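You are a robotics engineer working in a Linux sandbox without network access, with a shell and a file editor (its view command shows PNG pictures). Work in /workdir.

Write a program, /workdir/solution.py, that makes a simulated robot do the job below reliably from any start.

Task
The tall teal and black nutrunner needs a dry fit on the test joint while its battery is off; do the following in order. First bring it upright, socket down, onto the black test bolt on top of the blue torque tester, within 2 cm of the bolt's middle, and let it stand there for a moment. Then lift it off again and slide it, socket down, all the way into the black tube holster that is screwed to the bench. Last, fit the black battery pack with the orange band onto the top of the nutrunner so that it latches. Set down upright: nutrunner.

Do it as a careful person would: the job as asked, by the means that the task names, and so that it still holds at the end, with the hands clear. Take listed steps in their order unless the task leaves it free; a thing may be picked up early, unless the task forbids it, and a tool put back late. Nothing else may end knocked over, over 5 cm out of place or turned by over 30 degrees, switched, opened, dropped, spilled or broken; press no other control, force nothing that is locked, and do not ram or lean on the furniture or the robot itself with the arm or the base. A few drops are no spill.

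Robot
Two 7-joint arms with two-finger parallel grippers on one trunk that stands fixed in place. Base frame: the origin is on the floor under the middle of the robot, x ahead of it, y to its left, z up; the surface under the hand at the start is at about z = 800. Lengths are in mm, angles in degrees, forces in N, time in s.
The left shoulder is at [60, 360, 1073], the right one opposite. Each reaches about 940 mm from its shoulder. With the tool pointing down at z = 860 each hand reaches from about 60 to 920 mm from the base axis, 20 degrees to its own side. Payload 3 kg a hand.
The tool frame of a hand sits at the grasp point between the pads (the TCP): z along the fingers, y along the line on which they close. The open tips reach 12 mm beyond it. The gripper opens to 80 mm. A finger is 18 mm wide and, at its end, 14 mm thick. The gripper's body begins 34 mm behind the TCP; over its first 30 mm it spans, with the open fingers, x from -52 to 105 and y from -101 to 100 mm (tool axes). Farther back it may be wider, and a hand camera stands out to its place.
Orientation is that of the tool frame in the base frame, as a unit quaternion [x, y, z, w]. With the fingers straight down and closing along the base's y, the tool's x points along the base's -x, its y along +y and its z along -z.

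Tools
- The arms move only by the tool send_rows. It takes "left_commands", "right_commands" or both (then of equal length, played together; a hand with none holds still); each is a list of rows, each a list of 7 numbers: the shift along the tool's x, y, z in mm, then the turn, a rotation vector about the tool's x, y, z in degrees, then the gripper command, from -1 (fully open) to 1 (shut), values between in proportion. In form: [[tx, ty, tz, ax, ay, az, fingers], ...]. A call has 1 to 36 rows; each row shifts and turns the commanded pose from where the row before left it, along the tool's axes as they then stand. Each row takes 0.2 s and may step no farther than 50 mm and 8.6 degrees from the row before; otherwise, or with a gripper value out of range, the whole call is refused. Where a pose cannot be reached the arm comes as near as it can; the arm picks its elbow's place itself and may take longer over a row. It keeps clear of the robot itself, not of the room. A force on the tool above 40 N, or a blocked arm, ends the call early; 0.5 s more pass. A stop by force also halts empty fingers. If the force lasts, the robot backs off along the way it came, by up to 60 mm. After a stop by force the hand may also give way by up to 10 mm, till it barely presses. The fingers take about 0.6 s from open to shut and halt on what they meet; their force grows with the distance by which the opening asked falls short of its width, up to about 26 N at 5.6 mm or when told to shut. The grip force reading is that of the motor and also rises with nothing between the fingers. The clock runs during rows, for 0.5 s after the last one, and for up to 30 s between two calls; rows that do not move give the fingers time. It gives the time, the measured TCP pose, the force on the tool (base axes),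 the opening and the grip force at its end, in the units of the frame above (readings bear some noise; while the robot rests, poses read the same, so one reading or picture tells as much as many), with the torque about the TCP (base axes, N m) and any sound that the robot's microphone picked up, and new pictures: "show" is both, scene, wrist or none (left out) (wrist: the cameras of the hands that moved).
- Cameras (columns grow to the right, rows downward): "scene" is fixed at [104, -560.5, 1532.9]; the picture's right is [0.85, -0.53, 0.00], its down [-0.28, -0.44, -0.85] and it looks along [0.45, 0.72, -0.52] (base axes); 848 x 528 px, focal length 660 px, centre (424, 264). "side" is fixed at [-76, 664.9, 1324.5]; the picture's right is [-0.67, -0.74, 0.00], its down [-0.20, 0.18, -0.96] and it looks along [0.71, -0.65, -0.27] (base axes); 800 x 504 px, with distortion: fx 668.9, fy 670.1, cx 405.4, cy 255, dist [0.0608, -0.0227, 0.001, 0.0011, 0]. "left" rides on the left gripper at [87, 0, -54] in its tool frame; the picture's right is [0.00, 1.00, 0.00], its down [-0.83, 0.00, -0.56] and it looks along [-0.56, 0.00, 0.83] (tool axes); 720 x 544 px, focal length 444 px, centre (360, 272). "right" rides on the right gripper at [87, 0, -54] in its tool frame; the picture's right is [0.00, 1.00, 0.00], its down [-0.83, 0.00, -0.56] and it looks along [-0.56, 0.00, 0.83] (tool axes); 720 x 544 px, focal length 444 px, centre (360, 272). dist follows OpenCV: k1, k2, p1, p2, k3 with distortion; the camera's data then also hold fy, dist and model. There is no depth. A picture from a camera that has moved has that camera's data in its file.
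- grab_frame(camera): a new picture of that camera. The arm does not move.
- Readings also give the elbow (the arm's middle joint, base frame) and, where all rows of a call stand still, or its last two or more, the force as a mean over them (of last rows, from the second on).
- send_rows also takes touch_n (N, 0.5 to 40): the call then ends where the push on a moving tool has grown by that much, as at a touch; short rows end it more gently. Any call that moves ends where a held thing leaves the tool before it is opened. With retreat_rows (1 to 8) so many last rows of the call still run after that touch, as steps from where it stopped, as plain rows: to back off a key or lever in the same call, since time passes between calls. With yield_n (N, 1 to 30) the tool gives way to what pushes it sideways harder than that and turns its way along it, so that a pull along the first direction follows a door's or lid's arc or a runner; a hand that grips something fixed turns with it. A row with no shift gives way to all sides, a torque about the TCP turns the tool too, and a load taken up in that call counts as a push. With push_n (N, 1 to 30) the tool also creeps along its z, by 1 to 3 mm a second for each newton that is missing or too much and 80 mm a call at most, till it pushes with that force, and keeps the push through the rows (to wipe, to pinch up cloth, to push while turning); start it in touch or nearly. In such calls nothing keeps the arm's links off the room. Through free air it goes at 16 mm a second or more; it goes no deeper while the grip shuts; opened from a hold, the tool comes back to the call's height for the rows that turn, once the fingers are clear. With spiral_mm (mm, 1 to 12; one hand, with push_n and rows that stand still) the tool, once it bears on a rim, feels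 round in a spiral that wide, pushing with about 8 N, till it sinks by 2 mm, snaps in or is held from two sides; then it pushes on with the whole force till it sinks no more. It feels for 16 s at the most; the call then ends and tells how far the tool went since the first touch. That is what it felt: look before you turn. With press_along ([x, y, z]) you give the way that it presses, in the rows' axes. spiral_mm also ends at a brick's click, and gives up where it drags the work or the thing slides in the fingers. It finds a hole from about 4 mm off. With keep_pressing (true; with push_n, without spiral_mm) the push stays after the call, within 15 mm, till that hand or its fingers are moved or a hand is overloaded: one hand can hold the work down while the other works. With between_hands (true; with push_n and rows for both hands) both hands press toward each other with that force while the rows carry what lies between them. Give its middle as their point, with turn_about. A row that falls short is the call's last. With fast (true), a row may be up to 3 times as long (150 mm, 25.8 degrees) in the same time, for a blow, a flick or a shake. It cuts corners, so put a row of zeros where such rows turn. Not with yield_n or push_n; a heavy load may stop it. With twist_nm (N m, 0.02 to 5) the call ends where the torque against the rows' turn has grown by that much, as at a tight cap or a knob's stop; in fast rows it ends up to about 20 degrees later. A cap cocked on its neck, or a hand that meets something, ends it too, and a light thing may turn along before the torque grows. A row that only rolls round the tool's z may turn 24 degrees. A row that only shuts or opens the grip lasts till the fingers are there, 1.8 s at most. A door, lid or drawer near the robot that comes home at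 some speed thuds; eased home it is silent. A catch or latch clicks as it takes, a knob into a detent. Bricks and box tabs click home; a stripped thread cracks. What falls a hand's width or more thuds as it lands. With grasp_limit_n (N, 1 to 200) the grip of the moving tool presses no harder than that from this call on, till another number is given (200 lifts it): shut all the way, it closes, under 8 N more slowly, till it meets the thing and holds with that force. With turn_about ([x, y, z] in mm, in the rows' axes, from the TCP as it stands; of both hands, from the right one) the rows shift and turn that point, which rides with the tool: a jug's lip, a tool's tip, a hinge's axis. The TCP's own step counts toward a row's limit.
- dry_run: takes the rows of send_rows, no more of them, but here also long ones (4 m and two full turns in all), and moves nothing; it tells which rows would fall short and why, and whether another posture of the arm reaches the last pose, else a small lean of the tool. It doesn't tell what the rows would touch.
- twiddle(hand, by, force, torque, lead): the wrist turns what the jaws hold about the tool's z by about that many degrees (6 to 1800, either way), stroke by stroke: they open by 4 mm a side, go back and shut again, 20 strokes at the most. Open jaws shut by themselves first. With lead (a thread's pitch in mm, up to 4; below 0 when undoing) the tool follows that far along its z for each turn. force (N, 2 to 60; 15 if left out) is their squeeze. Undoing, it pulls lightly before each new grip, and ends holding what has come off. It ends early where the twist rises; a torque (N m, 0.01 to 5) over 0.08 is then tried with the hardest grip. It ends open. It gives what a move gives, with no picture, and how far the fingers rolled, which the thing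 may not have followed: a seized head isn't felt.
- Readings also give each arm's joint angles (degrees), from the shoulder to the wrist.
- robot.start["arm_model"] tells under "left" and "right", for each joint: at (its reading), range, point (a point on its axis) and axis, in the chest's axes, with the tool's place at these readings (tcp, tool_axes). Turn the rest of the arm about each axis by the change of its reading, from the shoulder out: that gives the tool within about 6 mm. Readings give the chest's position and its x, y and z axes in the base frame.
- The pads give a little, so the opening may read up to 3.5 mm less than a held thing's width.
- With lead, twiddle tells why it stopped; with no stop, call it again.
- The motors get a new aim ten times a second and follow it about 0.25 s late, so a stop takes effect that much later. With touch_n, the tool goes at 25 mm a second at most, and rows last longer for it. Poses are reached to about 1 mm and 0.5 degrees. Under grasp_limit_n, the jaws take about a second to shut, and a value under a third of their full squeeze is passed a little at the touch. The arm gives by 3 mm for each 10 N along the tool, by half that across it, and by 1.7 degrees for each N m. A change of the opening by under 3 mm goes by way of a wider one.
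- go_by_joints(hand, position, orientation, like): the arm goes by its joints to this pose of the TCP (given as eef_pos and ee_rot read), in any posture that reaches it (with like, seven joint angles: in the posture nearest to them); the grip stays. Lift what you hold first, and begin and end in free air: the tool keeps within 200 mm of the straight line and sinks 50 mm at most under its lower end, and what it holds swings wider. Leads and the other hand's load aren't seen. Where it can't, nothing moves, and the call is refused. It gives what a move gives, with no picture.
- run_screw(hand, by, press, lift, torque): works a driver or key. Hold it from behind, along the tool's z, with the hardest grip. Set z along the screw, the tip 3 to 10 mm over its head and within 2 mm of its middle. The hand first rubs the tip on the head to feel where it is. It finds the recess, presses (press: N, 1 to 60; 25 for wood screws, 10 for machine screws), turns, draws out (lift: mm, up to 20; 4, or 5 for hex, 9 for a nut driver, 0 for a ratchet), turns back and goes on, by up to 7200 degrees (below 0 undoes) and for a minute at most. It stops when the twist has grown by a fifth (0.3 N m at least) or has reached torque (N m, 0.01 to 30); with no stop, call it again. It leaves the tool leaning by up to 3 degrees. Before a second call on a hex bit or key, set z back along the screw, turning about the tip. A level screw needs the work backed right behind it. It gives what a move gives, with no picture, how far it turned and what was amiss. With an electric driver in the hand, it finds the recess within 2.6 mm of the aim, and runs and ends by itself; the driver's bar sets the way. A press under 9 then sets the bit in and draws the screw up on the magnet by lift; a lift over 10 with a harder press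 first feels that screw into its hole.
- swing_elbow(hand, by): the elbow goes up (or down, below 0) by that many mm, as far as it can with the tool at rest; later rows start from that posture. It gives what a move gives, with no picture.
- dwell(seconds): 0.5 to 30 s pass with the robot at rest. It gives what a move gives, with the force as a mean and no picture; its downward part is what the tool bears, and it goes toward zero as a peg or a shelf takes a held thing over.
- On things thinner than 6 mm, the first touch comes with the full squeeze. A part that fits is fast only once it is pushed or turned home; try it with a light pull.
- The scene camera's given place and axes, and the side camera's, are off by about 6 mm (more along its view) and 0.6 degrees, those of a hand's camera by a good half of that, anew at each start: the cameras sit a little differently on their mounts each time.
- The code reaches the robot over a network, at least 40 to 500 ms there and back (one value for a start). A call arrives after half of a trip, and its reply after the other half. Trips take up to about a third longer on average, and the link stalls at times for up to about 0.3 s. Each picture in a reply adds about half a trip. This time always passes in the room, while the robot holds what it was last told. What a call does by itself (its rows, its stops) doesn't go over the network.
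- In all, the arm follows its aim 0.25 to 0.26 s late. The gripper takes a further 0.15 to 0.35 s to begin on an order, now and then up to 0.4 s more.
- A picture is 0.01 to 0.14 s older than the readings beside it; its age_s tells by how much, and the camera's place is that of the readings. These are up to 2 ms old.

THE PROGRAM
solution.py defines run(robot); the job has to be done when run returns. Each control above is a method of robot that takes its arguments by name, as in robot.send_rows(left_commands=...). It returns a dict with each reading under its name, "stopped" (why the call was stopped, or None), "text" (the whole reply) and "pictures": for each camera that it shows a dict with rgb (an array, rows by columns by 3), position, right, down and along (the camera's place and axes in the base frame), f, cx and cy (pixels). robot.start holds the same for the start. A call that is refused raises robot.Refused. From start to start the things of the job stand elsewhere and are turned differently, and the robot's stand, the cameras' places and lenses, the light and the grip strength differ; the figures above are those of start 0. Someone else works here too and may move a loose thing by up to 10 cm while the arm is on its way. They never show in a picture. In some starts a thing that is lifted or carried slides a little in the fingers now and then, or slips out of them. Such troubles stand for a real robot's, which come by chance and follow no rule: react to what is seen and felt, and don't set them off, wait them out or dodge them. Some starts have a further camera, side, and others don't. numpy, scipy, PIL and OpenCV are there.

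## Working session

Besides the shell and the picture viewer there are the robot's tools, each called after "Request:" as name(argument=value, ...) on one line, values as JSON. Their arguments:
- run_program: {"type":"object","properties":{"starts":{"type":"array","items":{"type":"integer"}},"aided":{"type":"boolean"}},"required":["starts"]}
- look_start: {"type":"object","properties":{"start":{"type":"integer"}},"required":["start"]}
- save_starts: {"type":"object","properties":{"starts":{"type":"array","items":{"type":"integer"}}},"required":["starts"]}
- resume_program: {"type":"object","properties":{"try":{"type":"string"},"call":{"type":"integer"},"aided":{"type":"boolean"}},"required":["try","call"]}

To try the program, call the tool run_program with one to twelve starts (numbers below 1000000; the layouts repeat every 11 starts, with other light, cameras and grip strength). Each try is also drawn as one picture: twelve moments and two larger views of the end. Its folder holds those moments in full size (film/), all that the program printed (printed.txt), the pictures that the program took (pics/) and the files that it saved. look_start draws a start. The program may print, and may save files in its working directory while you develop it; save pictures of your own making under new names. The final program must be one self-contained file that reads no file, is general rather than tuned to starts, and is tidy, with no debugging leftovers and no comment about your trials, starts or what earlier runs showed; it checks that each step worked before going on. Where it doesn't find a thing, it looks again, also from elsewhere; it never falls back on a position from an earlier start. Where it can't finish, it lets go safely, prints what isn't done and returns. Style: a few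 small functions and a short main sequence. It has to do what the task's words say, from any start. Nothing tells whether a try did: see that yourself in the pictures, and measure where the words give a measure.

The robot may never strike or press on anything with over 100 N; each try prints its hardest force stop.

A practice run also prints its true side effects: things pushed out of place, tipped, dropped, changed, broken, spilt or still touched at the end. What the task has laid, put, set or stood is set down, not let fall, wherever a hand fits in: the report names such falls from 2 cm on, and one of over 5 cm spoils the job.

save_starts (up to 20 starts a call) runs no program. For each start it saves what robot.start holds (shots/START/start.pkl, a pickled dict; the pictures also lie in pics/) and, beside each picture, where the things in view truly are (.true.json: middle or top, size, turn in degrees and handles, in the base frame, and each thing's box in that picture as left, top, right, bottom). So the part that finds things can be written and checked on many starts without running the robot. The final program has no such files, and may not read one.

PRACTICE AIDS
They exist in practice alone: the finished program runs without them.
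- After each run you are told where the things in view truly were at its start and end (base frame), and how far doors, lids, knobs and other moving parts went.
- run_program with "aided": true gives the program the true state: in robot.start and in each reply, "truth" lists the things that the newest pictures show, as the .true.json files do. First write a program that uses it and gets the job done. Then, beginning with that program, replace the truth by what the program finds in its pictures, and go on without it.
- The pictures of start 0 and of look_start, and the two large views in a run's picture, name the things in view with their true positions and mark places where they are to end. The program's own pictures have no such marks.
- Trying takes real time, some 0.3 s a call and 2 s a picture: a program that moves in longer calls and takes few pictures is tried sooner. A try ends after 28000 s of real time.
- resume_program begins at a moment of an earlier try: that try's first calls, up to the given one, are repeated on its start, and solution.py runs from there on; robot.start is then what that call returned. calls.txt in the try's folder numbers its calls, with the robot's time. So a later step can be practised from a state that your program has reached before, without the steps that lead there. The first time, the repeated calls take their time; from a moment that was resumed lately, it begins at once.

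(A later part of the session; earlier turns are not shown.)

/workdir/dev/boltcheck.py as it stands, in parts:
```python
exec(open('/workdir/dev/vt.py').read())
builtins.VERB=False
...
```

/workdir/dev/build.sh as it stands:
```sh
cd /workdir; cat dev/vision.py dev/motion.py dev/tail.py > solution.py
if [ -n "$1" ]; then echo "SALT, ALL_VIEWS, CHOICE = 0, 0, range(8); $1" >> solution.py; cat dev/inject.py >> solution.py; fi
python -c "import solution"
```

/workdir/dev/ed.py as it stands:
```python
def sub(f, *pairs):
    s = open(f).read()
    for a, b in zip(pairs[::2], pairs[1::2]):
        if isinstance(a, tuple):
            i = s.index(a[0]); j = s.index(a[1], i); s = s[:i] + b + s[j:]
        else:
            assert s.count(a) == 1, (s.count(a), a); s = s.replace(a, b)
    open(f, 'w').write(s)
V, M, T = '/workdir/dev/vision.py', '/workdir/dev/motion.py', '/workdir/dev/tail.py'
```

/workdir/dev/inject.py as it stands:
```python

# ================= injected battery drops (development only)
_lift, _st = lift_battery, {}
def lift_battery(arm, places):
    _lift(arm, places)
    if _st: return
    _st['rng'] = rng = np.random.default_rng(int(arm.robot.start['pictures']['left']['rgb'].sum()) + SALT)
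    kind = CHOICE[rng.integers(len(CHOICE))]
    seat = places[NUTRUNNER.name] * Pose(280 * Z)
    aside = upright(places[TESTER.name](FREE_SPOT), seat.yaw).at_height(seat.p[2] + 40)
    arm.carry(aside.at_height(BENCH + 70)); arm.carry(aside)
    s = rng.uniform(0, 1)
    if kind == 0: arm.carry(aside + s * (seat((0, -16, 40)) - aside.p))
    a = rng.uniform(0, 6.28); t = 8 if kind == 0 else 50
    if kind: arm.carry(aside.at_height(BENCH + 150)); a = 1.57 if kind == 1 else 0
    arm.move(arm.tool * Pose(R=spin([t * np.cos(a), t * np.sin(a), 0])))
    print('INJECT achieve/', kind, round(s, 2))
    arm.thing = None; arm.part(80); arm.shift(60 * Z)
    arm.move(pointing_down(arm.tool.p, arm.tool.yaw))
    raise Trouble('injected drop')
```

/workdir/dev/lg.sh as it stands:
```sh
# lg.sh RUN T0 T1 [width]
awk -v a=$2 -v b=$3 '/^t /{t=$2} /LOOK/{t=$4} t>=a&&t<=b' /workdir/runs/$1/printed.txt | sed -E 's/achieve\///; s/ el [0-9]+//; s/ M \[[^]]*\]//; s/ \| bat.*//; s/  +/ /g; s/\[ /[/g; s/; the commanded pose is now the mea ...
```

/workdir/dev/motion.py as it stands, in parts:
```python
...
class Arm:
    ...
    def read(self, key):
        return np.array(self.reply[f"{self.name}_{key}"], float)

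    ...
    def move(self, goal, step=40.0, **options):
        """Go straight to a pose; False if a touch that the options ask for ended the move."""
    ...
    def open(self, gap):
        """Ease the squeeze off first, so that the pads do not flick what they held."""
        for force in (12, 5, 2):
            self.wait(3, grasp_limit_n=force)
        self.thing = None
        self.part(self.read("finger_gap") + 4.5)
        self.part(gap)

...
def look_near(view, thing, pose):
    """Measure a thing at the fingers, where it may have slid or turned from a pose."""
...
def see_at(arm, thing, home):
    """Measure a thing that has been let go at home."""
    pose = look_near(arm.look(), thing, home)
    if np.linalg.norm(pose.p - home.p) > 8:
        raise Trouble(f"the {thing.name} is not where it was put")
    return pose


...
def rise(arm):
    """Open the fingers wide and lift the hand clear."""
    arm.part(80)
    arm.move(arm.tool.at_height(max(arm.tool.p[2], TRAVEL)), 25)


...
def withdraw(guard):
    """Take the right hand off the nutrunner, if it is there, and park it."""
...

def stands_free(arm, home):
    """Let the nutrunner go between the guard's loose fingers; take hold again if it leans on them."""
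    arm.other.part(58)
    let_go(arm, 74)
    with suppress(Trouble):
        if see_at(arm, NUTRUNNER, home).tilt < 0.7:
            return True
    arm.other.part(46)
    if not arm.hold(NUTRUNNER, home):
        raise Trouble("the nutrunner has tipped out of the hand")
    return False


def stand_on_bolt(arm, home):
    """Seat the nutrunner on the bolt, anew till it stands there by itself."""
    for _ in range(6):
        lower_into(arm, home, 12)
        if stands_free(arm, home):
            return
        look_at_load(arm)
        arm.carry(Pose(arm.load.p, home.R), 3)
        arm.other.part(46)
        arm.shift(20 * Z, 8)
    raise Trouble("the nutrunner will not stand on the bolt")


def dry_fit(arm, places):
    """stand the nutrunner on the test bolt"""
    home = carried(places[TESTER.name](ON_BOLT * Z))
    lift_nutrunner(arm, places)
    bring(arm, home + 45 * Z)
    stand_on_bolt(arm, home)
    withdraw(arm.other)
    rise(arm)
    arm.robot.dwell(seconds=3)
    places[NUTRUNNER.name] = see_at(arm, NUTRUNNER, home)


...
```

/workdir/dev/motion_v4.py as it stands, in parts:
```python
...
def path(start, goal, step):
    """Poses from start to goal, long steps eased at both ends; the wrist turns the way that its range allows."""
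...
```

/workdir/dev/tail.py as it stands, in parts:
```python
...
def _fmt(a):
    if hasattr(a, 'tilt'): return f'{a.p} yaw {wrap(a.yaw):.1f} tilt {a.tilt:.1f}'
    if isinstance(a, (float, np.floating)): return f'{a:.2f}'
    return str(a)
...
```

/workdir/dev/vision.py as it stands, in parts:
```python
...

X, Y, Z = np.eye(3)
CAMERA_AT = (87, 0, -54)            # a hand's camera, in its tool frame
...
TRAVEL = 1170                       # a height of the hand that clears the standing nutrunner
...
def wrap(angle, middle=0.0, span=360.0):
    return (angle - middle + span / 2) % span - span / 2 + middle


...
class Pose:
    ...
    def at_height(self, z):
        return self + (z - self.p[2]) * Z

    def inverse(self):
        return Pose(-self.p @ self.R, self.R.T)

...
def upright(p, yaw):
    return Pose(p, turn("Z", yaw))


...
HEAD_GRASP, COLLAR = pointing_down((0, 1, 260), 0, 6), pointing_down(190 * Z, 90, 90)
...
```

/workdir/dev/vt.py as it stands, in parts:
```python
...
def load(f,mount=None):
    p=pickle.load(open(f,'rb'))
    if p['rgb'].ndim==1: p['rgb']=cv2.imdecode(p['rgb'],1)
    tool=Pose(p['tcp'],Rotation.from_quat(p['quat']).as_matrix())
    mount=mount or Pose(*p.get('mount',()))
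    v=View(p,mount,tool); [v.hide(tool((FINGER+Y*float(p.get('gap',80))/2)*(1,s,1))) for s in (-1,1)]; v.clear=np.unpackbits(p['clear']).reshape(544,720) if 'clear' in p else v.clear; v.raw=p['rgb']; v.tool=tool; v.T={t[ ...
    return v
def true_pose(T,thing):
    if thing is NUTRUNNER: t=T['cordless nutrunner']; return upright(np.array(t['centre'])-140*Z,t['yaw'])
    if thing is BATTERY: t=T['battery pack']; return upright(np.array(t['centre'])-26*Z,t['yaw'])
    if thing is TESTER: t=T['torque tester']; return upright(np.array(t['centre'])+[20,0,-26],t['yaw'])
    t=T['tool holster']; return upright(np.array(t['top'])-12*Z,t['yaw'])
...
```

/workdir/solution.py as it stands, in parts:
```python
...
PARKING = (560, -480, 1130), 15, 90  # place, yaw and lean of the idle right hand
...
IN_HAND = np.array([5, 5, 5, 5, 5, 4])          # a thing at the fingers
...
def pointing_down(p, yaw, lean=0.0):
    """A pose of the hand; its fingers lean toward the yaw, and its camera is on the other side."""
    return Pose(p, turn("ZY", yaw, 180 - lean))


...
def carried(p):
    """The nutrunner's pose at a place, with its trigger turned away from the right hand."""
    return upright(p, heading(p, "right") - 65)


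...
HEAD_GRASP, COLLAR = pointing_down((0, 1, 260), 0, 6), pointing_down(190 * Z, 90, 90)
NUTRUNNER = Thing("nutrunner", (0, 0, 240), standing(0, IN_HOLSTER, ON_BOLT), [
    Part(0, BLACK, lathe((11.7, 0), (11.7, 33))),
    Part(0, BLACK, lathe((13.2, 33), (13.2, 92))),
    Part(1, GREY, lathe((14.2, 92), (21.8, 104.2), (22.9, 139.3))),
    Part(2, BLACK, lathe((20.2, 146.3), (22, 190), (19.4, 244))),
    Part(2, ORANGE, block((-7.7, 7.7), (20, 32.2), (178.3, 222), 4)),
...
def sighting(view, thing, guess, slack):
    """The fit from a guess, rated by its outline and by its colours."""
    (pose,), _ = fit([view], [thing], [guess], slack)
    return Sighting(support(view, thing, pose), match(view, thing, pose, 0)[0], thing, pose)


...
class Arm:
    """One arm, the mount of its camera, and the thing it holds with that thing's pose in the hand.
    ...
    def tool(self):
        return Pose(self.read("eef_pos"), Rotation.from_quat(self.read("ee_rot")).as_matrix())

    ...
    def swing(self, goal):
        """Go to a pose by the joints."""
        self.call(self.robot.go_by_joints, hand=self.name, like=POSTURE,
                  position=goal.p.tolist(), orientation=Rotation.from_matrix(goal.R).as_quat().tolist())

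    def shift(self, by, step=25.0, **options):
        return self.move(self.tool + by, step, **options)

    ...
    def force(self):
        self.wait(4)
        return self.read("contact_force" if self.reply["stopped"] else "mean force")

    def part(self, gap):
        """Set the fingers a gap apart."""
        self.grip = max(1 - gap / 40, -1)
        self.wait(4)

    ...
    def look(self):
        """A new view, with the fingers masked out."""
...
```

View /workdir/pics/a.png

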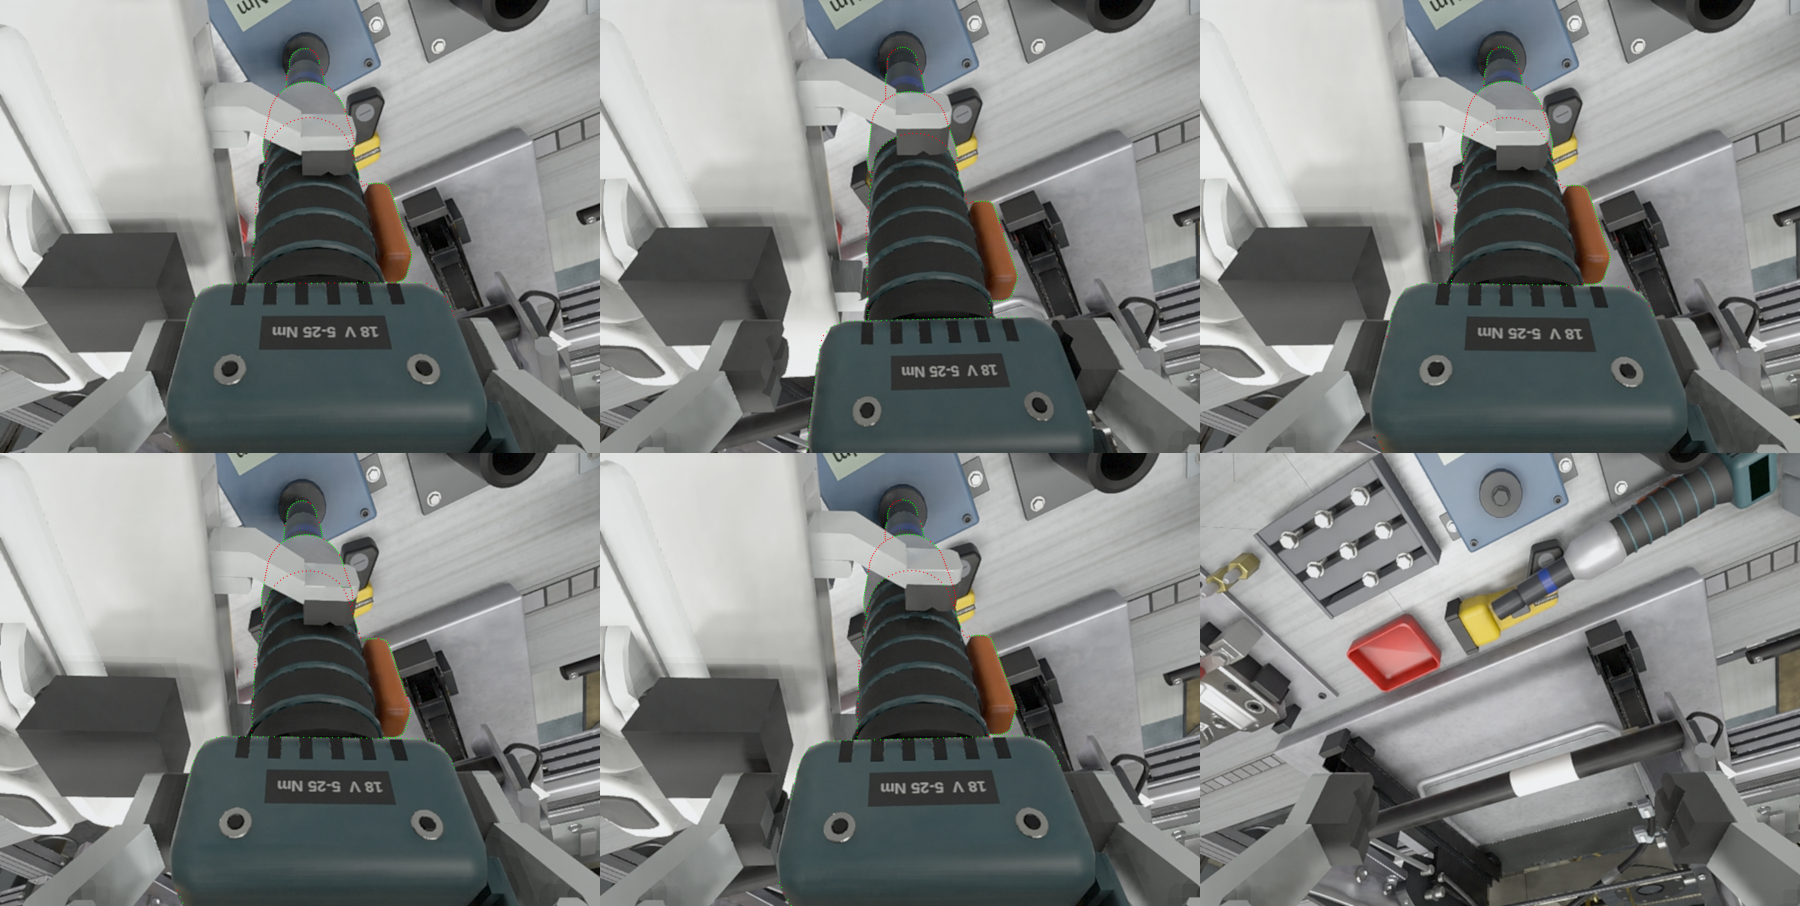

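```bash
cd /workdir; sh dev/build.sh; cat >> solution.py <<'E'

def _run(robot):
    arm, guard = Arm(robot, "left"), Arm(robot, "right")
    arm.other, guard.other = guard, arm
    arm.grip, guard.grip, guard.station = 1 - 74 / 40, 1 - 58 / 40, COLLAR
    home = carried(np.array([646, 80, 849.5]))
    def see(tag):
        v = arm.look(); s = sighting(v, NUTRUNNER, home, IN_HAND)
        print('SEE', tag, _fmt(s.support), _fmt(s.pose), 'head', s.pose(260 * Z), 'FL', arm.force(), 'FR', guard.force())
    see('a'); see('b')
    guard.part(80); see('guard open')
    guard.station = None
    guard.shift(-110 * guard.tool.R[:, 2], 15); see('guard back')
    guard.swing(pointing_down(*PARKING)); see('parked')
    arm.part(80); see('open')
    for k in range(3):
        arm.shift(18 * Z, 25); see('up')
E
```

```text
(no output)
```

Request:
resume_program(try="046_start211", call=75, aided=true)

```text
start 211: the program ran to its end; ended at 221 s after 34 calls; force stops 0; side effects: none; picture: runs/047_start211/film.png
truly, at the start (base frame, mm): cordless nutrunner middle [357.0, 190.0, 940.0], turned 133.0 degrees; torque tester middle [630.0, 75.0, 826.0], turned -90.0 degrees; tool holster top [670.0, 220.0, 812.0], turned -90.0 degrees; direction switch middle [341.0, 216.0, 1062.0], slid to 0.0 (shut 0.0, open 12.0); nutrunner trigger middle [337.0, 172.0, 1000.0], slid to -0.0 (shut 0.0, open 6.0); pallet switch middle [625.0, 405.0, 882.0], turned to 0.0 degrees (shut 0.0, open 90.0)
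truly, at the end (base frame, mm): cordless nutrunner middle [650.0, 75.0, 995.0], turned -26.0 degrees; torque tester middle [630.0, 75.0, 826.0], turned -90.0 degrees; tool holster top [670.0, 220.0, 812.0], turned -90.0 degrees; nutrunner trigger middle [662.0, 99.0, 1055.0], slid to -0.0 (shut 0.0, open 6.0); test bolt middle [650.0, 75.0, 856.0], turned to 0.1 degrees (shut 0.0, open 790.0); left nest clamp middle [655.0, -319.0, 882.0], turned to 0.0 degrees (shut 0.0, open 100.0); seat pan middle [679.0, -560.0, 843.0], turned -90.0 degrees; scanner trigger middle [765.0, 52.0, 834.0], slid to -0.0 (shut 0.0, open 4.0); flange bolt middle [665.0, -45.0, 826.0], turned 48.0 degrees; flange bolt middle [630.0, -45.0, 826.0], turned -21.0 degrees; flange bolt middle [595.0, -45.0, 826.0], turned -90.0 degrees; barcode scanner middle [753.0, 45.0, 821.0], turned -90.0 degrees; flange bolt middle [665.0, -90.0, 826.0], turned 71.0 degrees; flange bolt middle [630.0, -90.0, 826.0], turned 2.0 degrees; flange bolt middle [595.0, -90.0, 826.0], turned -67.0 degrees; bolt tray middle [630.0, -90.0, 818.0], turned -90.0 degrees
truly, parts that move: direction switch slides from 0 (shut) to 12 (open) mm: 0 at the start, 0 to 0.1 on the way, 0 at the end; nutrunner trigger slides from 0 (shut) to 6 (open) mm: -0 at the start, -0 to -0 on the way, -0 at the end; pallet switch turns from 0 (shut) to 90 (open) degrees: 0 at the start, 0 to 0 on the way, 0 at the end; left nest clamp turns from 0 (shut) to 100 (open) degrees: 0 at the start, 0 to 0 on the way, 0 at the end; test bolt turns from 0 (shut) to 790 (open) degrees: 0 at the start, 0 to 0.2 on the way, 0.1 at the end; emergency stop button slides from 0 (shut) to 8 (open) mm: 0 at the start, 0 to 0 on the way, 0 at the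 end; scanner trigger slides from 0 (shut) to 4 (open) mm: -0 at the start, -0 to -0 on the way, -0 at the end; slide switch turns from 0 (shut) to 90 (open) degrees: 0 at the start, 0 to 0 on the way, 0 at the end
                                                                                                                                                                                                                                                                                                                                                                                                                                                                                                                                                                                                                                                                                                                                                                                                                                                                                                                                                                                                                                                                                                                                                                                                                                                                                                                                                                                                                                                                                                                                                                                                                                                                                                                                                                                                                                                                                                                                                                                                                                                                                                                                                                                                                                                                         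                                                                                                                                                                                                                                                                                                                  RETURNED
```

```bash
cd /workdir; d=$(ls -d runs/047*); echo $d; grep -E "SEE|LOOK|heard|Trace|Error" $d/printed.txt | sed -E 's/ \| bat.*//; s/  +/ /g' | cut -c1-200
```

```text
runs/047_start211
 LOOK 0 t 173.0 see | cor [650.0, 75.0, 995.0] -26.0 0
SEE a 0.79 [648.1 79.8 851.4] yaw -25.6 tilt 0.5 head [ 650. 80.7 1111.3] FL [-0. 0.1 -0.2] FR [ 0.2 0. -0.2]
 LOOK 1 t 176.7 see | cor [650.0, 75.0, 995.0] -26.0 0
SEE b 0.81 [648.1 79.8 851.3] yaw -25.6 tilt 0.5 head [ 650. 80.7 1111.3] FL [ 0.3 0. -0. ] FR [-0. 0.1 0.1]
 LOOK 2 t 182.2 see | cor [650.0, 75.0, 995.0] -26.0 0
SEE guard open 0.86 [647.6 80. 851.4] yaw -25.8 tilt 0.5 head [ 649.8 80.7 1111.4] FL [-0.1 0. -0.1] FR [ 0.2 -0.1 0.1]
 LOOK 3 t 189.1 see | cor [650.0, 75.0, 995.0] -26.0 0
SEE guard back 0.84 [648.5 79.8 851.4] yaw -25.4 tilt 0.4 head [ 649.9 80.7 1111.4] FL [0.2 0.2 0. ] FR [ 0.2 0. -0.1]
 LOOK 4 t 194.4 see | cor [650.0, 75.0, 995.0] -26.0 0
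SEE parked 0.84 [648.4 79.9 851.3] yaw -25.5 tilt 0.4 head [ 649.9 80.8 1111.3] FL [0.1 0.1 0.1] FR [-0.1 0.1 0. ]
 LOOK 5 t 199.9 see | cor [650.0, 75.0, 995.0] -26.0 0
SEE open 0.83 [648.4 79.8 851.5] yaw -25.4 tilt 0.4 head [ 649.8 80.7 1111.4] FL [0.1 0.2 0.2] FR [ 0. 0.2 -0. ]
 LOOK 6 t 206.1 see | cor [650.0, 75.0, 995.0] -26.0 0
SEE up 0.83 [648.5 79.8 851.1] yaw -25.7 tilt 0.3 head [ 649.8 80.6 1111.1] FL [ 0. 0.1 -0.1] FR [-0.1 -0.1 0.1]
 LOOK 7 t 212.2 see | cor [650.0, 75.0, 995.0] -26.0 0
SEE up 0.77 [648.4 79.5 851.1] yaw -26.0 tilt 0.4 head [ 649.9 80.6 1111.1] FL [0.2 0.1 0. ] FR [-0.2 -0.1 0. ]
 LOOK 8 t 218.2 see | cor [650.0, 75.0, 995.0] -26.0 0
SEE up 0.80 [648.3 79.6 851.4] yaw -25.9 tilt 0.4 head [ 649.7 80.6 1111.4] FL [ 0.1 -0.2 0. ] FR [0.1 0. 0. ]
```

```bash
cd /workdir; grep "^t " runs/047_start211/printed.txt | grep -v force | sed -E 's/  +/ /g' | cut -c1-190; cat > solution.py <<'E'
def run(robot):
    s = robot.start
    print({k: s[k] for k in s if k.endswith(('eef_pos', 'angles', 'elbow', 'gap'))}, [l for l in s['text'].split('\n') if 'heard' in l])
    for k in range(2):
        r = robot.send_rows(left_commands=[[0, 0, 0, 0, 0, 0, 1 - s['left_finger_gap'] / 40 if s['left_finger_gap'] < 79 else -1]] * (1 + 10 * k), show='wrist')
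        print([(t['centre'], t['yaw'], t['tilt']) for t in r['truth'] if t['name'] == 'cordless nutrunner'])
E
```

```text
t 181.4 part/wait [ 651.1 75.1 1041.8] yaw 62 el 1330 F [-0.1 -0.1 -0. ] M [0.01, -0.03, 0.0] gap 80.0 0.2 [ 27 23 4 111 139 52 -154]
t 188.3 shift/move [ 597.7 -23.8 1041. ] yaw 62 el 1369 F [-0.2 0. 0.1] M [-0.01, -0.03, 0.03] gap 80.0 0.1 [ 22 10 1 131 135 61 -154]
t 193.7 [ 559.2 -481.2 1130.5] yaw 15 el 1396 F [0.4 0.3 0.1] M [0.04, 0.04, -0.04] gap 80.0 0.1 [ -1 -21 -22 150 129 49 -150]
t 199.1 part/wait [ 647.5 73.7 1112.5] yaw -26 el 1359 F [0.1 0. 0.1] M [0.02, 0.04, 0.0] gap 80.1 0.2 
t 205.3 shift/move [ 648.6 74.8 1126.2] yaw -26 el 1360 F [ 0.2 -0.2 -0.1] M [-0.02, 0.0, 0.02] gap 80.1 0.1 
t 211.4 shift/move [ 648.6 73.9 1145.2] yaw -26 el 1361 F [-0.6 -0.4 0.4] M [0.01, -0.01, 0.0] gap 80.1 0.0 
t 217.4 shift/move [ 649.4 73.4 1162.8] yaw -26 el 1360 F [-0.1 -0. 0.2] M [-0.02, -0.02, -0.03] gap 80.1 0.1 
```

Request:
resume_program(try="046_start211", call=79, aided=true)

```text
start 211: the program ran to its end; ended at 184 s after 2 calls; force stops 0; side effects: none; picture: runs/048_start211/film.png
truly, at the start (base frame, mm): cordless nutrunner middle [357.0, 190.0, 940.0], turned 133.0 degrees; torque tester middle [630.0, 75.0, 826.0], turned -90.0 degrees; tool holster top [670.0, 220.0, 812.0], turned -90.0 degrees; direction switch middle [341.0, 216.0, 1062.0], slid to 0.0 (shut 0.0, open 12.0); nutrunner trigger middle [337.0, 172.0, 1000.0], slid to -0.0 (shut 0.0, open 6.0); pallet switch middle [625.0, 405.0, 882.0], turned to 0.0 degrees (shut 0.0, open 90.0)
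truly, at the end (base frame, mm): cordless nutrunner middle [650.0, 75.0, 995.0], turned -26.0 degrees; torque tester middle [630.0, 75.0, 826.0], turned -90.0 degrees; tool holster top [670.0, 220.0, 812.0], turned -90.0 degrees; nutrunner trigger middle [662.0, 99.0, 1055.0], slid to -0.0 (shut 0.0, open 6.0); scanner trigger middle [765.0, 52.0, 834.0], slid to -0.0 (shut 0.0, open 4.0); flange bolt middle [665.0, -45.0, 826.0], turned 48.0 degrees; flange bolt middle [630.0, -45.0, 826.0], turned -21.0 degrees; flange bolt middle [595.0, -45.0, 826.0], turned -90.0 degrees; left nest clamp middle [655.0, -319.0, 882.0], turned to 0.0 degrees (shut 0.0, open 100.0); barcode scanner middle [753.0, 45.0, 821.0], turned -90.0 degrees; flange bolt middle [665.0, -90.0, 826.0], turned 71.0 degrees; flange bolt middle [630.0, -90.0, 826.0], turned 2.0 degrees; seat pan middle [679.0, -560.0, 843.0], turned -90.0 degrees; flange bolt middle [595.0, -90.0, 826.0], turned -67.0 degrees; bolt tray middle [630.0, -90.0, 818.0], turned -90.0 degrees; flange bolt middle [630.0, -135.0, 826.0], turned 25.0 degrees
truly, parts that move: direction switch slides from 0 (shut) to 12 (open) mm: 0 at the start, 0 to 0 on the way, 0 at the end; nutrunner trigger slides from 0 (shut) to 6 (open) mm: -0 at the start, -0 to -0 on the way, -0 at the end; pallet switch turns from 0 (shut) to 90 (open) degrees: 0 at the start, 0 to 0 on the way, 0 at the end; scanner trigger slides from 0 (shut) to 4 (open) mm: -0 at the start, -0 to -0 on the way, -0 at the end; left nest clamp turns from 0 (shut) to 100 (open) degrees: 0 at the start, 0 to 0 on the way, 0 at the end
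{'left_eef_pos': [647.5, 73.8, 1112.2], 'left_finger_gap': 80.0, 'left_joint angles': [-4.3, 16.1, 34.4, 96.0, -11.1, 64.8, 6.3], 'left_elbow': [215.5, 326.0, 1357.8], 'right_eef_pos': [560.0, -479.7, 1129.9], 'right_finger_gap': 80.1, 'right_joint angles': [-0.5, -20.7, -22.0, 150.5, 129.1, 48.6, -150.1], 'right_elbow': [19.3, -391.8, 1397.1]} []
[([650.0, 75.0, 995.0], -26.0, 0)]
[([650.0, 75.0, 995.0], -26.0, 0)]
```

Request:
resume_program(try="046_start211", call=80, aided=true)

```text
start 211: the program ran to its end; ended at 187 s after 2 calls; force stops 0; side effects: none; picture: runs/049_start211/film.png
truly, at the start (base frame, mm): cordless nutrunner middle [357.0, 190.0, 940.0], turned 133.0 degrees; torque tester middle [630.0, 75.0, 826.0], turned -90.0 degrees; tool holster top [670.0, 220.0, 812.0], turned -90.0 degrees; direction switch middle [341.0, 216.0, 1062.0], slid to 0.0 (shut 0.0, open 12.0); nutrunner trigger middle [337.0, 172.0, 1000.0], slid to -0.0 (shut 0.0, open 6.0); pallet switch middle [625.0, 405.0, 882.0], turned to 0.0 degrees (shut 0.0, open 90.0)
truly, at the end (base frame, mm): cordless nutrunner middle [743.0, 155.0, 842.0], turned 6.0 degrees; torque tester middle [630.0, 75.0, 826.0], turned -90.0 degrees; tool holster top [670.0, 220.0, 812.0], turned -90.0 degrees; left nest clamp middle [655.0, -319.0, 882.0], turned to 0.0 degrees (shut 0.0, open 100.0); test bolt middle [650.0, 75.0, 856.0], turned to 5.5 degrees (shut 0.0, open 790.0); seat pan middle [679.0, -560.0, 843.0], turned -90.0 degrees; flange bolt middle [665.0, -45.0, 826.0], turned 48.0 degrees; flange bolt middle [630.0, -45.0, 826.0], turned -21.0 degrees; scanner trigger middle [774.0, 38.0, 834.0], slid to -0.0 (shut 0.0, open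 4.0); flange bolt middle [595.0, -45.0, 826.0], turned -90.0 degrees; barcode scanner middle [762.0, 31.0, 821.0], turned -93.0 degrees; flange bolt middle [665.0, -90.0, 826.0], turned 71.0 degrees; flange bolt middle [630.0, -90.0, 826.0], turned 2.0 degrees; flange bolt middle [595.0, -90.0, 826.0], turned -67.0 degrees; bolt tray middle [630.0, -90.0, 818.0], turned -90.0 degrees; alignment pin middle [595.0, -250.0, 827.0], turned -70.0 degrees
truly, parts that move: direction switch slides from 0 (shut) to 12 (open) mm: 0 at the start, 0 to 0 on the way, 0 at the end; nutrunner trigger slides from 0 (shut) to 6 (open) mm: -0 at the start, -0 to -0 on the way, -0 at the end; pallet switch turns from 0 (shut) to 90 (open) degrees: 0 at the start, 0 to 0 on the way, 0 at the end; scanner trigger slides from 0 (shut) to 4 (open) mm: -0 at the start, -0 to -0 on the way, -0 at the end; left nest clamp turns from 0 (shut) to 100 (open) degrees: 0 at the start, 0 to 0 on the way, 0 at the end; test bolt turns from 0 (shut) to 790 (open) degrees: 5.5 at the start, 5.5 to 5.5 on the way, 5.5 at the end
{'left_eef_pos': [648.3, 73.8, 1167.0], 'left_finger_gap': 80.0, 'left_joint angles': [-3.6, 15.4, 34.5, 88.7, -10.2, 72.5, 5.5], 'left_elbow': [211.5, 324.0, 1359.8], 'right_eef_pos': [559.8, -479.9, 1129.9], 'right_finger_gap': 80.1, 'right_joint angles': [-0.5, -20.8, -22.0, 150.6, 129.1, 48.6, -150.1], 'right_elbow': [19.3, -391.8, 1397.1]} []
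[([731.0, 162.0, 850.0], 7.0, 92)]
[([743.0, 155.0, 842.0], 6.0, 92)]
```

```bash
cd /workdir; cat > /tmp/a.py <<'E'
exec(open('/workdir/dev/vt.py').read())
R=[]
for f in sorted(glob.glob('/workdir/runs/04[1-5]*/printed.txt')):
    L=[l for l in open(f) if 'LOOK' in l]
    for a,b in zip(L,L[1:]):
        if 'stands_free' in a and 'dry_fit/see_at' in b:
            v=load(f.replace('printed.txt','shot_%03d.pkl'%int(a.split()[1]))); w=load(f.replace('printed.txt','shot_%03d.pkl'%int(b.split()[1])))
            t=true_pose(v.T,NUTRUNNER); builtins.VERB=False
            m=look_near(v,NUTRUNNER,t)
            R.append(np.r_[t.inverse()(v.tool.p)[:2],m.inverse()(v.tool.p)[:2],t.inverse()(w.tool.p)[:2],wrap(v.tool.yaw-m.yaw)])
R=np.array(R); print(len(R)); print('true xy, seen xy, after rise xy, yaw'); print(np.percentile(R,[0,10,50,90,100],axis=0).round(1)); print('seen-true y sd',np.std(R[:,3]-R[:,1]).round(2),np.mean(R[:,3]-R[:,1]).round(2))
E
python /tmp/a.py
```

```text
33
true xy, seen xy, after rise xy, yaw
[[-4.7 -1.6 -4.8 -1.6 -4.3 -2.  -1.8]
 [-2.1 -1.  -2.6 -1.4 -2.3 -1.3 -1.3]
 [-0.8 -0.1 -0.8 -0.5 -0.8 -0.5 -0.3]
 [ 0.7  0.5  0.5  0.7  0.5  0.4 -0. ]
 [ 1.8  3.3  1.5  3.3  1.2  2.8  3.7]]
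seen-true y sd 0.58 -0.23
```

```bash
cd /workdir; sh dev/build.sh; cat >> solution.py <<'E'

def _run(robot):
    arm, guard = Arm(robot, "left"), Arm(robot, "right")
    arm.other, guard.other = guard, arm
    N = upright((650, 75, 855), -26)
    for y, step in ((2, 25), (0, 25), (2, 6), (5, 6), (-2, 6), (-3, 6), (-4, 6), (-5, 6)):
        arm.move(N * pointing_down((0, y, 258), 0, 6), 3)
        a = N.inverse()(arm.tool.p)
        arm.move(arm.tool.at_height(TRAVEL), step)
        arm.look(); t = [t for t in arm.reply['truth'] if t['name'] == 'cordless nutrunner'][0]
        print('SEE', y, step, a, N.inverse()(arm.tool.p), t['centre'], t['yaw'], t['tilt'])
        if t['tilt'] > 3: break
        arm.move(N * pointing_down((0, 2, 315), 0, 6), 3); arm.move(N * pointing_down((0, 2, 258), 0, 6), 5)
E
```

```text
(no output)
```

Request:
resume_program(try="046_start211", call=79, aided=true)

```text
start 211: the program ran to its end; ended at 259 s after 38 calls; force stops 0; side effects: none; picture: runs/050_start211/film.png
truly, at the start (base frame, mm): cordless nutrunner middle [357.0, 190.0, 940.0], turned 133.0 degrees; torque tester middle [630.0, 75.0, 826.0], turned -90.0 degrees; tool holster top [670.0, 220.0, 812.0], turned -90.0 degrees; direction switch middle [341.0, 216.0, 1062.0], slid to 0.0 (shut 0.0, open 12.0); nutrunner trigger middle [337.0, 172.0, 1000.0], slid to -0.0 (shut 0.0, open 6.0); pallet switch middle [625.0, 405.0, 882.0], turned to 0.0 degrees (shut 0.0, open 90.0)
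truly, at the end (base frame, mm): cordless nutrunner middle [498.0, 216.0, 824.0], turned -117.0 degrees; torque tester middle [630.0, 75.0, 826.0], turned -90.0 degrees; tool holster top [670.0, 220.0, 812.0], turned -90.0 degrees; left nest clamp middle [655.0, -319.0, 882.0], turned to 0.0 degrees (shut 0.0, open 100.0); test bolt middle [650.0, 75.0, 856.0], turned to 0.1 degrees (shut 0.0, open 790.0); seat pan middle [679.0, -560.0, 843.0], turned -90.0 degrees; scanner trigger middle [765.0, 52.0, 834.0], slid to -0.0 (shut 0.0, open 4.0); flange bolt middle [665.0, -45.0, 826.0], turned 48.0 degrees; flange bolt middle [630.0, -45.0, 826.0], turned -21.0 degrees; flange bolt middle [595.0, -45.0, 826.0], turned -90.0 degrees; barcode scanner middle [753.0, 45.0, 821.0], turned -90.0 degrees; flange bolt middle [665.0, -90.0, 826.0], turned 71.0 degrees; flange bolt middle [630.0, -90.0, 826.0], turned 2.0 degrees; flange bolt middle [595.0, -90.0, 826.0], turned -67.0 degrees; bolt tray middle [630.0, -90.0, 818.0], turned -90.0 degrees; alignment pin middle [595.0, -250.0, 827.0], turned -70.0 degrees
truly, parts that move: direction switch slides from 0 (shut) to 12 (open) mm: 0 at the start, 0 to 0 on the way, 0 at the end; nutrunner trigger slides from 0 (shut) to 6 (open) mm: -0 at the start, -0 to -0 on the way, -0 at the end; pallet switch turns from 0 (shut) to 90 (open) degrees: 0 at the start, 0 to 0 on the way, 0 at the end; scanner trigger slides from 0 (shut) to 4 (open) mm: -0 at the start, -0 to -0 on the way, -0 at the end; left nest clamp turns from 0 (shut) to 100 (open) degrees: 0 at the start, 0 to 0 on the way, 0 at the end; test bolt turns from 0 (shut) to 790 (open) degrees: 0.1 at the start, 0.1 to 0.1 on the way, 0.1 at the end
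                                                                                                                                                                                                                                                                                                                                                                                                                                                                                                                                                                                                                                                                                                                                                                                                                                                                                                                                                                                                                                                                                                                                                                                                                                                                                                                                                                                                                                                                                                                                                                                                                                                                                                                                                                                                                                                                                                                                                                                                                                                                                                                                                                                                                                                                                                                                                                                                                                                                                                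                                                                                           RETURNED
```

```bash
cd /workdir; grep -E "SEE|heard|Trace|Error" runs/050*/printed.txt | sed -E 's/  +/ /g' | cut -c1-200
```

```text
SEE 2 25 [ 0.6 3.2 256.4] [ 1.1 4.2 313.7] [650.0, 75.0, 995.0] -26.0 0
SEE 0 25 [ -0.7 -0.4 257.2] [ 0.2 -0.4 315.9] [650.0, 75.0, 995.0] -26.0 0
SEE 2 6 [ 0. 1.6 258.3] [ -0.5 2.2 313.9] [650.0, 75.0, 995.0] -26.0 0
SEE 5 6 [ 0.1 5.5 258.3] [ -0.7 5.7 315.7] [650.0, 75.0, 995.0] -26.0 0
SEE -2 6 [ 0.4 -3.3 258. ] [ 0.6 -2.6 315.8] [650.0, 75.0, 995.0] -26.0 0
SEE -3 6 [ 0.1 -2.4 257.7] [ 1. -2.2 314.8] [650.0, 75.0, 995.0] -26.0 0
SEE -4 6 [ 0.1 -3.8 257.3] [ -0.7 -5.4 316.2] [650.0, 75.0, 995.0] -26.0 0
SEE -5 6 [ -0.3 -4.9 259.2] [ -0.4 -4.8 314.4] [498.0, 216.0, 824.0] -117.0 86
```

```bash
cd /workdir; cat > /tmp/e.py <<'E'
import sys; sys.path.insert(0,'/workdir/dev')
from ed import *
sub(V,'X, Y, Z = np.eye(3)','Y, Z = np.eye(3)[1:]')
sub(M, '''    """Open the fingers wide and lift the hand clear."""
    arm.part(80)
    arm.move(arm.tool.at_height(max(arm.tool.p[2], TRAVEL)), 25)
''','''    """Open the fingers wide and slowly lift the hand clear."""
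    arm.part(80)
    arm.move(arm.tool.at_height(max(arm.tool.p[2], TRAVEL)), 6)
''',
'''def dry_fit(arm, places):
''','''def leave_standing(arm, home):
    """Take both hands off the nutrunner; the left one is centred first, so that it passes the contact plate."""
    withdraw(arm.other)
    arm.part(80)
    arm.move(see_at(arm, NUTRUNNER, home) * (HEAD_GRASP + Y), 2)
    rise(arm)


def dry_fit(arm, places):
''',
'''    stand_on_bolt(arm, home)
    withdraw(arm.other)
    rise(arm)
''','''    stand_on_bolt(arm, home)
    leave_standing(arm, home)
''')
E
python /tmp/e.py; sh dev/build.sh
```

```text
(no output)
```

Request:
run_program(starts=[211,52,53,54,55,56,57,58,59,60,61,62], aided=true)

```text
start 211: the program ran to its end; ended at 372 s after 144 calls; force stops 0; side effects: none; picture: runs/051_start211/film.png
truly, at the start (base frame, mm): cordless nutrunner middle [357.0, 190.0, 940.0], turned 133.0 degrees; torque tester middle [630.0, 75.0, 826.0], turned -90.0 degrees; tool holster top [670.0, 220.0, 812.0], turned -90.0 degrees; direction switch middle [341.0, 216.0, 1062.0], slid to 0.0 (shut 0.0, open 12.0); nutrunner trigger middle [337.0, 172.0, 1000.0], slid to -0.0 (shut 0.0, open 6.0); pallet switch middle [625.0, 405.0, 882.0], turned to 0.0 degrees (shut 0.0, open 90.0)
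truly, at the end (base frame, mm): cordless nutrunner middle [671.0, 221.0, 954.0], turned -22.0 degrees; torque tester middle [630.0, 75.0, 826.0], turned -90.0 degrees; tool holster top [670.0, 220.0, 812.0], turned -90.0 degrees; battery pack middle [672.0, 224.0, 1120.0], turned -22.0 degrees; direction switch middle [696.0, 207.0, 1076.0], slid to 0.2 (shut 0.0, open 12.0); nutrunner trigger middle [681.0, 247.0, 1014.0], slid to -0.0 (shut 0.0, open 6.0); left nest clamp middle [655.0, -319.0, 882.0], turned to 0.0 degrees (shut 0.0, open 100.0); seat pan middle [679.0, -560.0, 843.0], turned -90.0 degrees; alignment pin middle [595.0, -250.0, 827.0], turned -70.0 degrees; pallet switch middle [625.0, 405.0, 882.0], turned to 0.0 degrees (shut 0.0, open 90.0); alignment pin middle [595.0, -215.0, 827.0], turned -90.0 degrees; emergency stop button middle [720.0, 390.0, 898.0], slid to 0.0 (shut 0.0, open 8.0); test bolt middle [650.0, 75.0, 856.0], turned to 0.0 degrees (shut 0.0, open 790.0)
truly, parts that move: direction switch slides from 0 (shut) to 12 (open) mm: 0 at the start, 0 to 0.2 on the way, 0.2 at the end; nutrunner trigger slides from 0 (shut) to 6 (open) mm: -0 at the start, -0 to -0 on the way, -0 at the end; pallet switch turns from 0 (shut) to 90 (open) degrees: 0 at the start, 0 to 0 on the way, 0 at the end; left nest clamp turns from 0 (shut) to 100 (open) degrees: 0 at the start, 0 to 0 on the way, 0 at the end; test bolt turns from 0 (shut) to 790 (open) degrees: 0 at the start, 0 to 0 on the way, 0 at the end; emergency stop button slides from 0 (shut) to 8 (open) mm: 0 at the start, 0 to 0 on the way, 0 at the end; scanner trigger slides from 0 (shut) to 4 (open) mm: -0 at the start, -0 to -0 on the way, -0 at the end; slide switch turns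 from 0 (shut) to 90 (open) degrees: 0 at the start, 0 to 0 on the way, 0 at the end
                                                                                                                                                                                                                                                                                                                                                                                                                                                                                                                                                                                                                                                                                                                                                                                                                                                                                                                                                                                                                                                                                                                                                                                                                                                                                                                                                                                                                                                                                                                                                                                                                                                                                                                                                                                                                                                                                                                                                                                                                                                                                                                                                                                                                                                                                                                                                                                                           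                                                                                                                                                                                RETURNED

start 52: the program ran to its end; ended at 387 s after 156 calls; force stops 0; side effects: none; picture: runs/051_start52/film.png
truly, at the start (base frame, mm): cordless nutrunner middle [450.0, -23.0, 940.0], turned 119.0 degrees; torque tester middle [680.0, 75.0, 826.0], turned -90.0 degrees; tool holster top [720.0, 220.0, 812.0], turned -90.0 degrees; direction switch middle [441.0, 6.0, 1062.0], slid to 0.0 (shut 0.0, open 12.0); nutrunner trigger middle [426.0, -36.0, 1000.0], slid to -0.0 (shut 0.0, open 6.0); left nest clamp middle [705.0, -319.0, 882.0], turned to 0.0 degrees (shut 0.0, open 100.0); flange bolt middle [645.0, -135.0, 826.0], turned -44.0 degrees; alignment pin middle [645.0, -215.0, 827.0], turned -90.0 degrees
truly, at the end (base frame, mm): cordless nutrunner middle [720.0, 222.0, 955.0], turned -24.0 degrees; torque tester middle [680.0, 75.0, 826.0], turned -90.0 degrees; tool holster top [720.0, 220.0, 812.0], turned -90.0 degrees; battery pack middle [721.0, 224.0, 1121.0], turned -24.0 degrees; direction switch middle [745.0, 206.0, 1078.0], slid to 0.2 (shut 0.0, open 12.0); nutrunner trigger middle [731.0, 247.0, 1015.0], slid to -0.0 (shut 0.0, open 6.0); left nest clamp middle [705.0, -319.0, 882.0], turned to 0.0 degrees (shut 0.0, open 100.0); seat pan middle [729.0, -560.0, 843.0], turned -90.0 degrees; alignment pin middle [645.0, -250.0, 827.0], turned -70.0 degrees; pallet switch middle [675.0, 405.0, 882.0], turned to 0.0 degrees (shut 0.0, open 90.0); alignment pin middle [645.0, -215.0, 827.0], turned -90.0 degrees; emergency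 stop button middle [770.0, 390.0, 898.0], slid to 0.0 (shut 0.0, open 8.0); test bolt middle [700.0, 75.0, 856.0], turned to 0.0 degrees (shut 0.0, open 790.0)
truly, parts that move: direction switch slides from 0 (shut) to 12 (open) mm: 0 at the start, 0 to 0.2 on the way, 0.2 at the end; nutrunner trigger slides from 0 (shut) to 6 (open) mm: -0 at the start, -0 to -0 on the way, -0 at the end; left nest clamp turns from 0 (shut) to 100 (open) degrees: 0 at the start, 0 to 0 on the way, 0 at the end; right nest clamp turns from 0 (shut) to 100 (open) degrees: 0 at the start, 0 to 0 on the way, 0 at the end; test bolt turns from 0 (shut) to 790 (open) degrees: 0 at the start, 0 to 0 on the way, 0 at the end; pallet switch turns from 0 (shut) to 90 (open) degrees: 0 at the start, 0 to 0 on the way, 0 at the end; emergency stop button slides from 0 (shut) to 8 (open) mm: 0 at the start, 0 to 0 on the way, 0 at the end; scanner trigger slides from 0 (shut) to 4 (open) mm: -0 at the start, -0 to -0 on the way, -0 at the end
                                                                                                                                                                                                                                                                                                                                                                                                                                                                                                                                                                                                                                                                                                                                                                                                                                                                                                                                                                                                                                                                                                                                                                                                                                                                                                                                                                                                                  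                                                                                                                                                                                                                                                                                                                                                                                                                                                                                                                                                                                                                                                                                                                                                                                                                                                                                                                                                                                                                                                                                                                                                                         RETURNED

start 53: the program ran to its end; ended at 399 s after 147 calls; force stops 0; side effects: none; picture: runs/051_start53/film.png
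truly, at the start (base frame, mm): cordless nutrunner middle [543.0, 344.0, 940.0], turned -151.0 degrees; torque tester middle [730.0, 125.0, 826.0], turned -90.0 degrees; tool holster top [770.0, 270.0, 812.0], turned -90.0 degrees; direction switch middle [514.0, 335.0, 1062.0], slid to 0.0 (shut 0.0, open 12.0); nutrunner trigger middle [556.0, 320.0, 1000.0], slid to -0.0 (shut 0.0, open 6.0); battery pack middle [530.0, -100.0, 826.0], turned -90.0 degrees; flange bolt middle [695.0, -85.0, 826.0], turned -44.0 degrees; flange bolt middle [695.0, -40.0, 826.0], turned -67.0 degrees; flange bolt middle [695.0, 5.0, 826.0], turned -90.0 degrees; pallet switch middle [725.0, 455.0, 882.0], turned to 0.0 degrees (shut 0.0, open 90.0); slide switch middle [725.0, 545.0, 882.0], turned to 0.0 degrees (shut 0.0, open 90.0)
truly, at the end (base frame, mm): cordless nutrunner middle [769.0, 271.0, 955.0], turned -23.0 degrees; torque tester middle [730.0, 125.0, 826.0], turned -90.0 degrees; tool holster top [770.0, 270.0, 812.0], turned -90.0 degrees; battery pack middle [769.0, 273.0, 1121.0], turned -22.0 degrees; direction switch middle [794.0, 256.0, 1077.0], slid to 0.0 (shut 0.0, open 12.0); nutrunner trigger middle [780.0, 297.0, 1014.0], slid to -0.0 (shut 0.0, open 6.0); seat pan middle [779.0, -510.0, 843.0], turned -90.0 degrees; left nest clamp middle [755.0, -269.0, 882.0], turned to 0.0 degrees (shut 0.0, open 100.0); pallet switch middle [725.0, 455.0, 882.0], turned to 0.0 degrees (shut 0.0, open 90.0); right nest clamp middle [755.0, -751.0, 882.0], turned to 0.0 degrees (shut 0.0, open 100.0); emergency stop button middle [820.0, 440.0, 898.0], slid to 0.0 (shut 0.0, open 8.0); test bolt middle [750.0, 125.0, 856.0], turned to 0.3 degrees (shut 0.0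, open 790.0); alignment pin middle [695.0, -200.0, 827.0], turned -70.0 degrees
truly, parts that move: direction switch slides from 0 (shut) to 12 (open) mm: 0 at the start, 0 to 0.3 on the way, 0 at the end; nutrunner trigger slides from 0 (shut) to 6 (open) mm: -0 at the start, -0 to -0 on the way, -0 at the end; pallet switch turns from 0 (shut) to 90 (open) degrees: 0 at the start, 0 to 0 on the way, 0 at the end; slide switch turns from 0 (shut) to 90 (open) degrees: 0 at the start, 0 to 0 on the way, 0 at the end; left nest clamp turns from 0 (shut) to 100 (open) degrees: 0 at the start, 0 to 0 on the way, 0 at the end; right nest clamp turns from 0 (shut) to 100 (open) degrees: 0 at the start, 0 to 0 on the way, 0 at the end; test bolt turns from 0 (shut) to 790 (open) degrees: 0 at the start, 0 to 0.3 on the way, 0.3 at the end; emergency stop button slides from 0 (shut) to 8 (open) mm: 0 at the start, 0 to 0 on the way, 0 at the end
                                                                                                                                                                                                                                                                                                                                                                                                                                                                                                                                                                                                                                                                                                                                                                                                                                                                                                                                                                                                                                                                                                                                                                                                                                                                                                                                                                                                                                                                                                  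                                                                                                                                                                                                                                                                                                                                                                                                                                                                                                                                                                                                                                                                                                                                                                                                                                                                                                                                                                                                                                                                                         RETURNED

start 54: the program ran to its end; ended at 376 s after 149 calls; force stops 0; side effects: none; picture: runs/051_start54/film.png
truly, at the start (base frame, mm): cordless nutrunner middle [586.0, 94.0, 940.0], turned -107.0 degrees; torque tester middle [680.0, 75.0, 826.0], turned -90.0 degrees; tool holster top [720.0, 220.0, 812.0], turned -90.0 degrees; direction switch middle [572.0, 67.0, 1062.0], slid to 0.0 (shut 0.0, open 12.0); nutrunner trigger middle [612.0, 86.0, 1000.0], slid to -0.0 (shut 0.0, open 6.0); battery pack middle [480.0, -150.0, 826.0], turned -90.0 degrees; flange bolt middle [645.0, -135.0, 826.0], turned -44.0 degrees; left nest clamp middle [705.0, -320.0, 882.0], turned to 0.0 degrees (shut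 0.0, open 100.0); flange bolt middle [645.0, -90.0, 826.0], turned -67.0 degrees; flange bolt middle [680.0, -135.0, 826.0], turned 25.0 degrees; alignment pin middle [645.0, -215.0, 827.0], turned -90.0 degrees; flange bolt middle [645.0, -45.0, 826.0], turned -90.0 degrees; alignment pin middle [645.0, -250.0, 827.0], turned -70.0 degrees; flange bolt middle [680.0, -90.0, 826.0], turned 2.0 degrees; flange bolt middle [680.0, -45.0, 826.0], turned -21.0 degrees; bolt tray middle [680.0, -90.0, 818.0], turned -90.0 degrees
truly, at the end (base frame, mm): cordless nutrunner middle [721.0, 221.0, 955.0], turned -23.0 degrees; torque tester middle [680.0, 75.0, 826.0], turned -90.0 degrees; tool holster top [720.0, 220.0, 812.0], turned -90.0 degrees; battery pack middle [722.0, 223.0, 1121.0], turned -23.0 degrees; direction switch middle [746.0, 205.0, 1077.0], slid to 0.1 (shut 0.0, open 12.0); nutrunner trigger middle [732.0, 246.0, 1014.0], slid to -0.0 (shut 0.0, open 6.0); left nest clamp middle [705.0, -320.0, 882.0], turned to 0.0 degrees (shut 0.0, open 100.0); seat pan middle [729.0, -560.0, 843.0], turned -90.0 degrees; alignment pin middle [645.0, -250.0, 827.0], turned -70.0 degrees; pallet switch middle [675.0, 405.0, 882.0], turned to 0.0 degrees (shut 0.0, open 90.0); alignment pin middle [645.0, -215.0, 827.0], turned -90.0 degrees; emergency stop button middle [770.0, 390.0, 898.0], slid to 0.0 (shut 0.0, open 8.0); test bolt middle [700.0, 75.0, 856.0], turned to -0.0 degrees (shut 0.0, open 790.0); right nest clamp middle [705.0, -801.0, 882.0], turned to 0.0 degrees (shut 0.0, open 100.0)
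truly, parts that move: direction switch slides from 0 (shut) to 12 (open) mm: 0 at the start, 0 to 0.2 on the way, 0.1 at the end; nutrunner trigger slides from 0 (shut) to 6 (open) mm: -0 at the start, -0 to -0 on the way, -0 at the end; left nest clamp turns from 0 (shut) to 100 (open) degrees: 0 at the start, 0 to 0 on the way, 0 at the end; right nest clamp turns from 0 (shut) to 100 (open) degrees: 0 at the start, 0 to 0 on the way, 0 at the end; test bolt turns from 0 (shut) to 790 (open) degrees: 0 at the start, 0 to 0 on the way, -0 at the end; pallet switch turns from 0 (shut) to 90 (open) degrees: 0 at the start, 0 to 0 on the way, 0 at the end; emergency stop button slides from 0 (shut) to 8 (open) mm: 0 at the start, 0 to 0 on the way, 0 at the end; scanner trigger slides from 0 (shut) to 4 (open) mm: -0 at the start, -0 to -0 on the way, -0 at the end
                                                                                                                                                                                                                                                                                                                                                                                                                                                                                                                                                                                                                                                                                                                                                                                                                                                                                                                                                                                                                                                                                                                                                                                                                                                                                                                                                                                                                                                                                                                                                                                  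                                                                                                                                                                                                                                                                                                                                                                                                                                                                                                                                                                                                                                                                                                                                                                                                                                                                                                                                                                                                         RETURNED

start 55: the program ran to its end; ended at 411 s after 155 calls; force stops 0; side effects: none; picture: runs/051_start55/film.png
truly, at the start (base frame, mm): cordless nutrunner middle [418.0, 140.0, 940.0], turned -103.0 degrees; torque tester middle [680.0, 75.0, 826.0], turned -90.0 degrees; tool holster top [720.0, 220.0, 812.0], turned -90.0 degrees; nutrunner trigger middle [444.0, 134.0, 1000.0], slid to -0.0 (shut 0.0, open 6.0); left nest clamp middle [705.0, -320.0, 882.0], turned to 0.0 degrees (shut 0.0, open 100.0); pallet switch middle [675.0, 405.0, 882.0], turned to 0.0 degrees (shut 0.0, open 90.0); slide switch middle [675.0, 495.0, 882.0], turned to 0.0 degrees (shut 0.0, open 90.0); flange bolt middle [645.0, -135.0, 826.0], turned -44.0 degrees; flange bolt middle [680.0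, -135.0, 826.0], turned 25.0 degrees; flange bolt middle [645.0, -90.0, 826.0], turned -67.0 degrees; alignment pin middle [645.0, -215.0, 827.0], turned -90.0 degrees; emergency stop button middle [770.0, 390.0, 898.0], slid to 0.0 (shut 0.0, open 8.0); alignment pin middle [645.0, -250.0, 827.0], turned -70.0 degrees; flange bolt middle [680.0, -90.0, 826.0], turned 2.0 degrees; battery pack middle [480.0, -150.0, 826.0], turned -90.0 degrees
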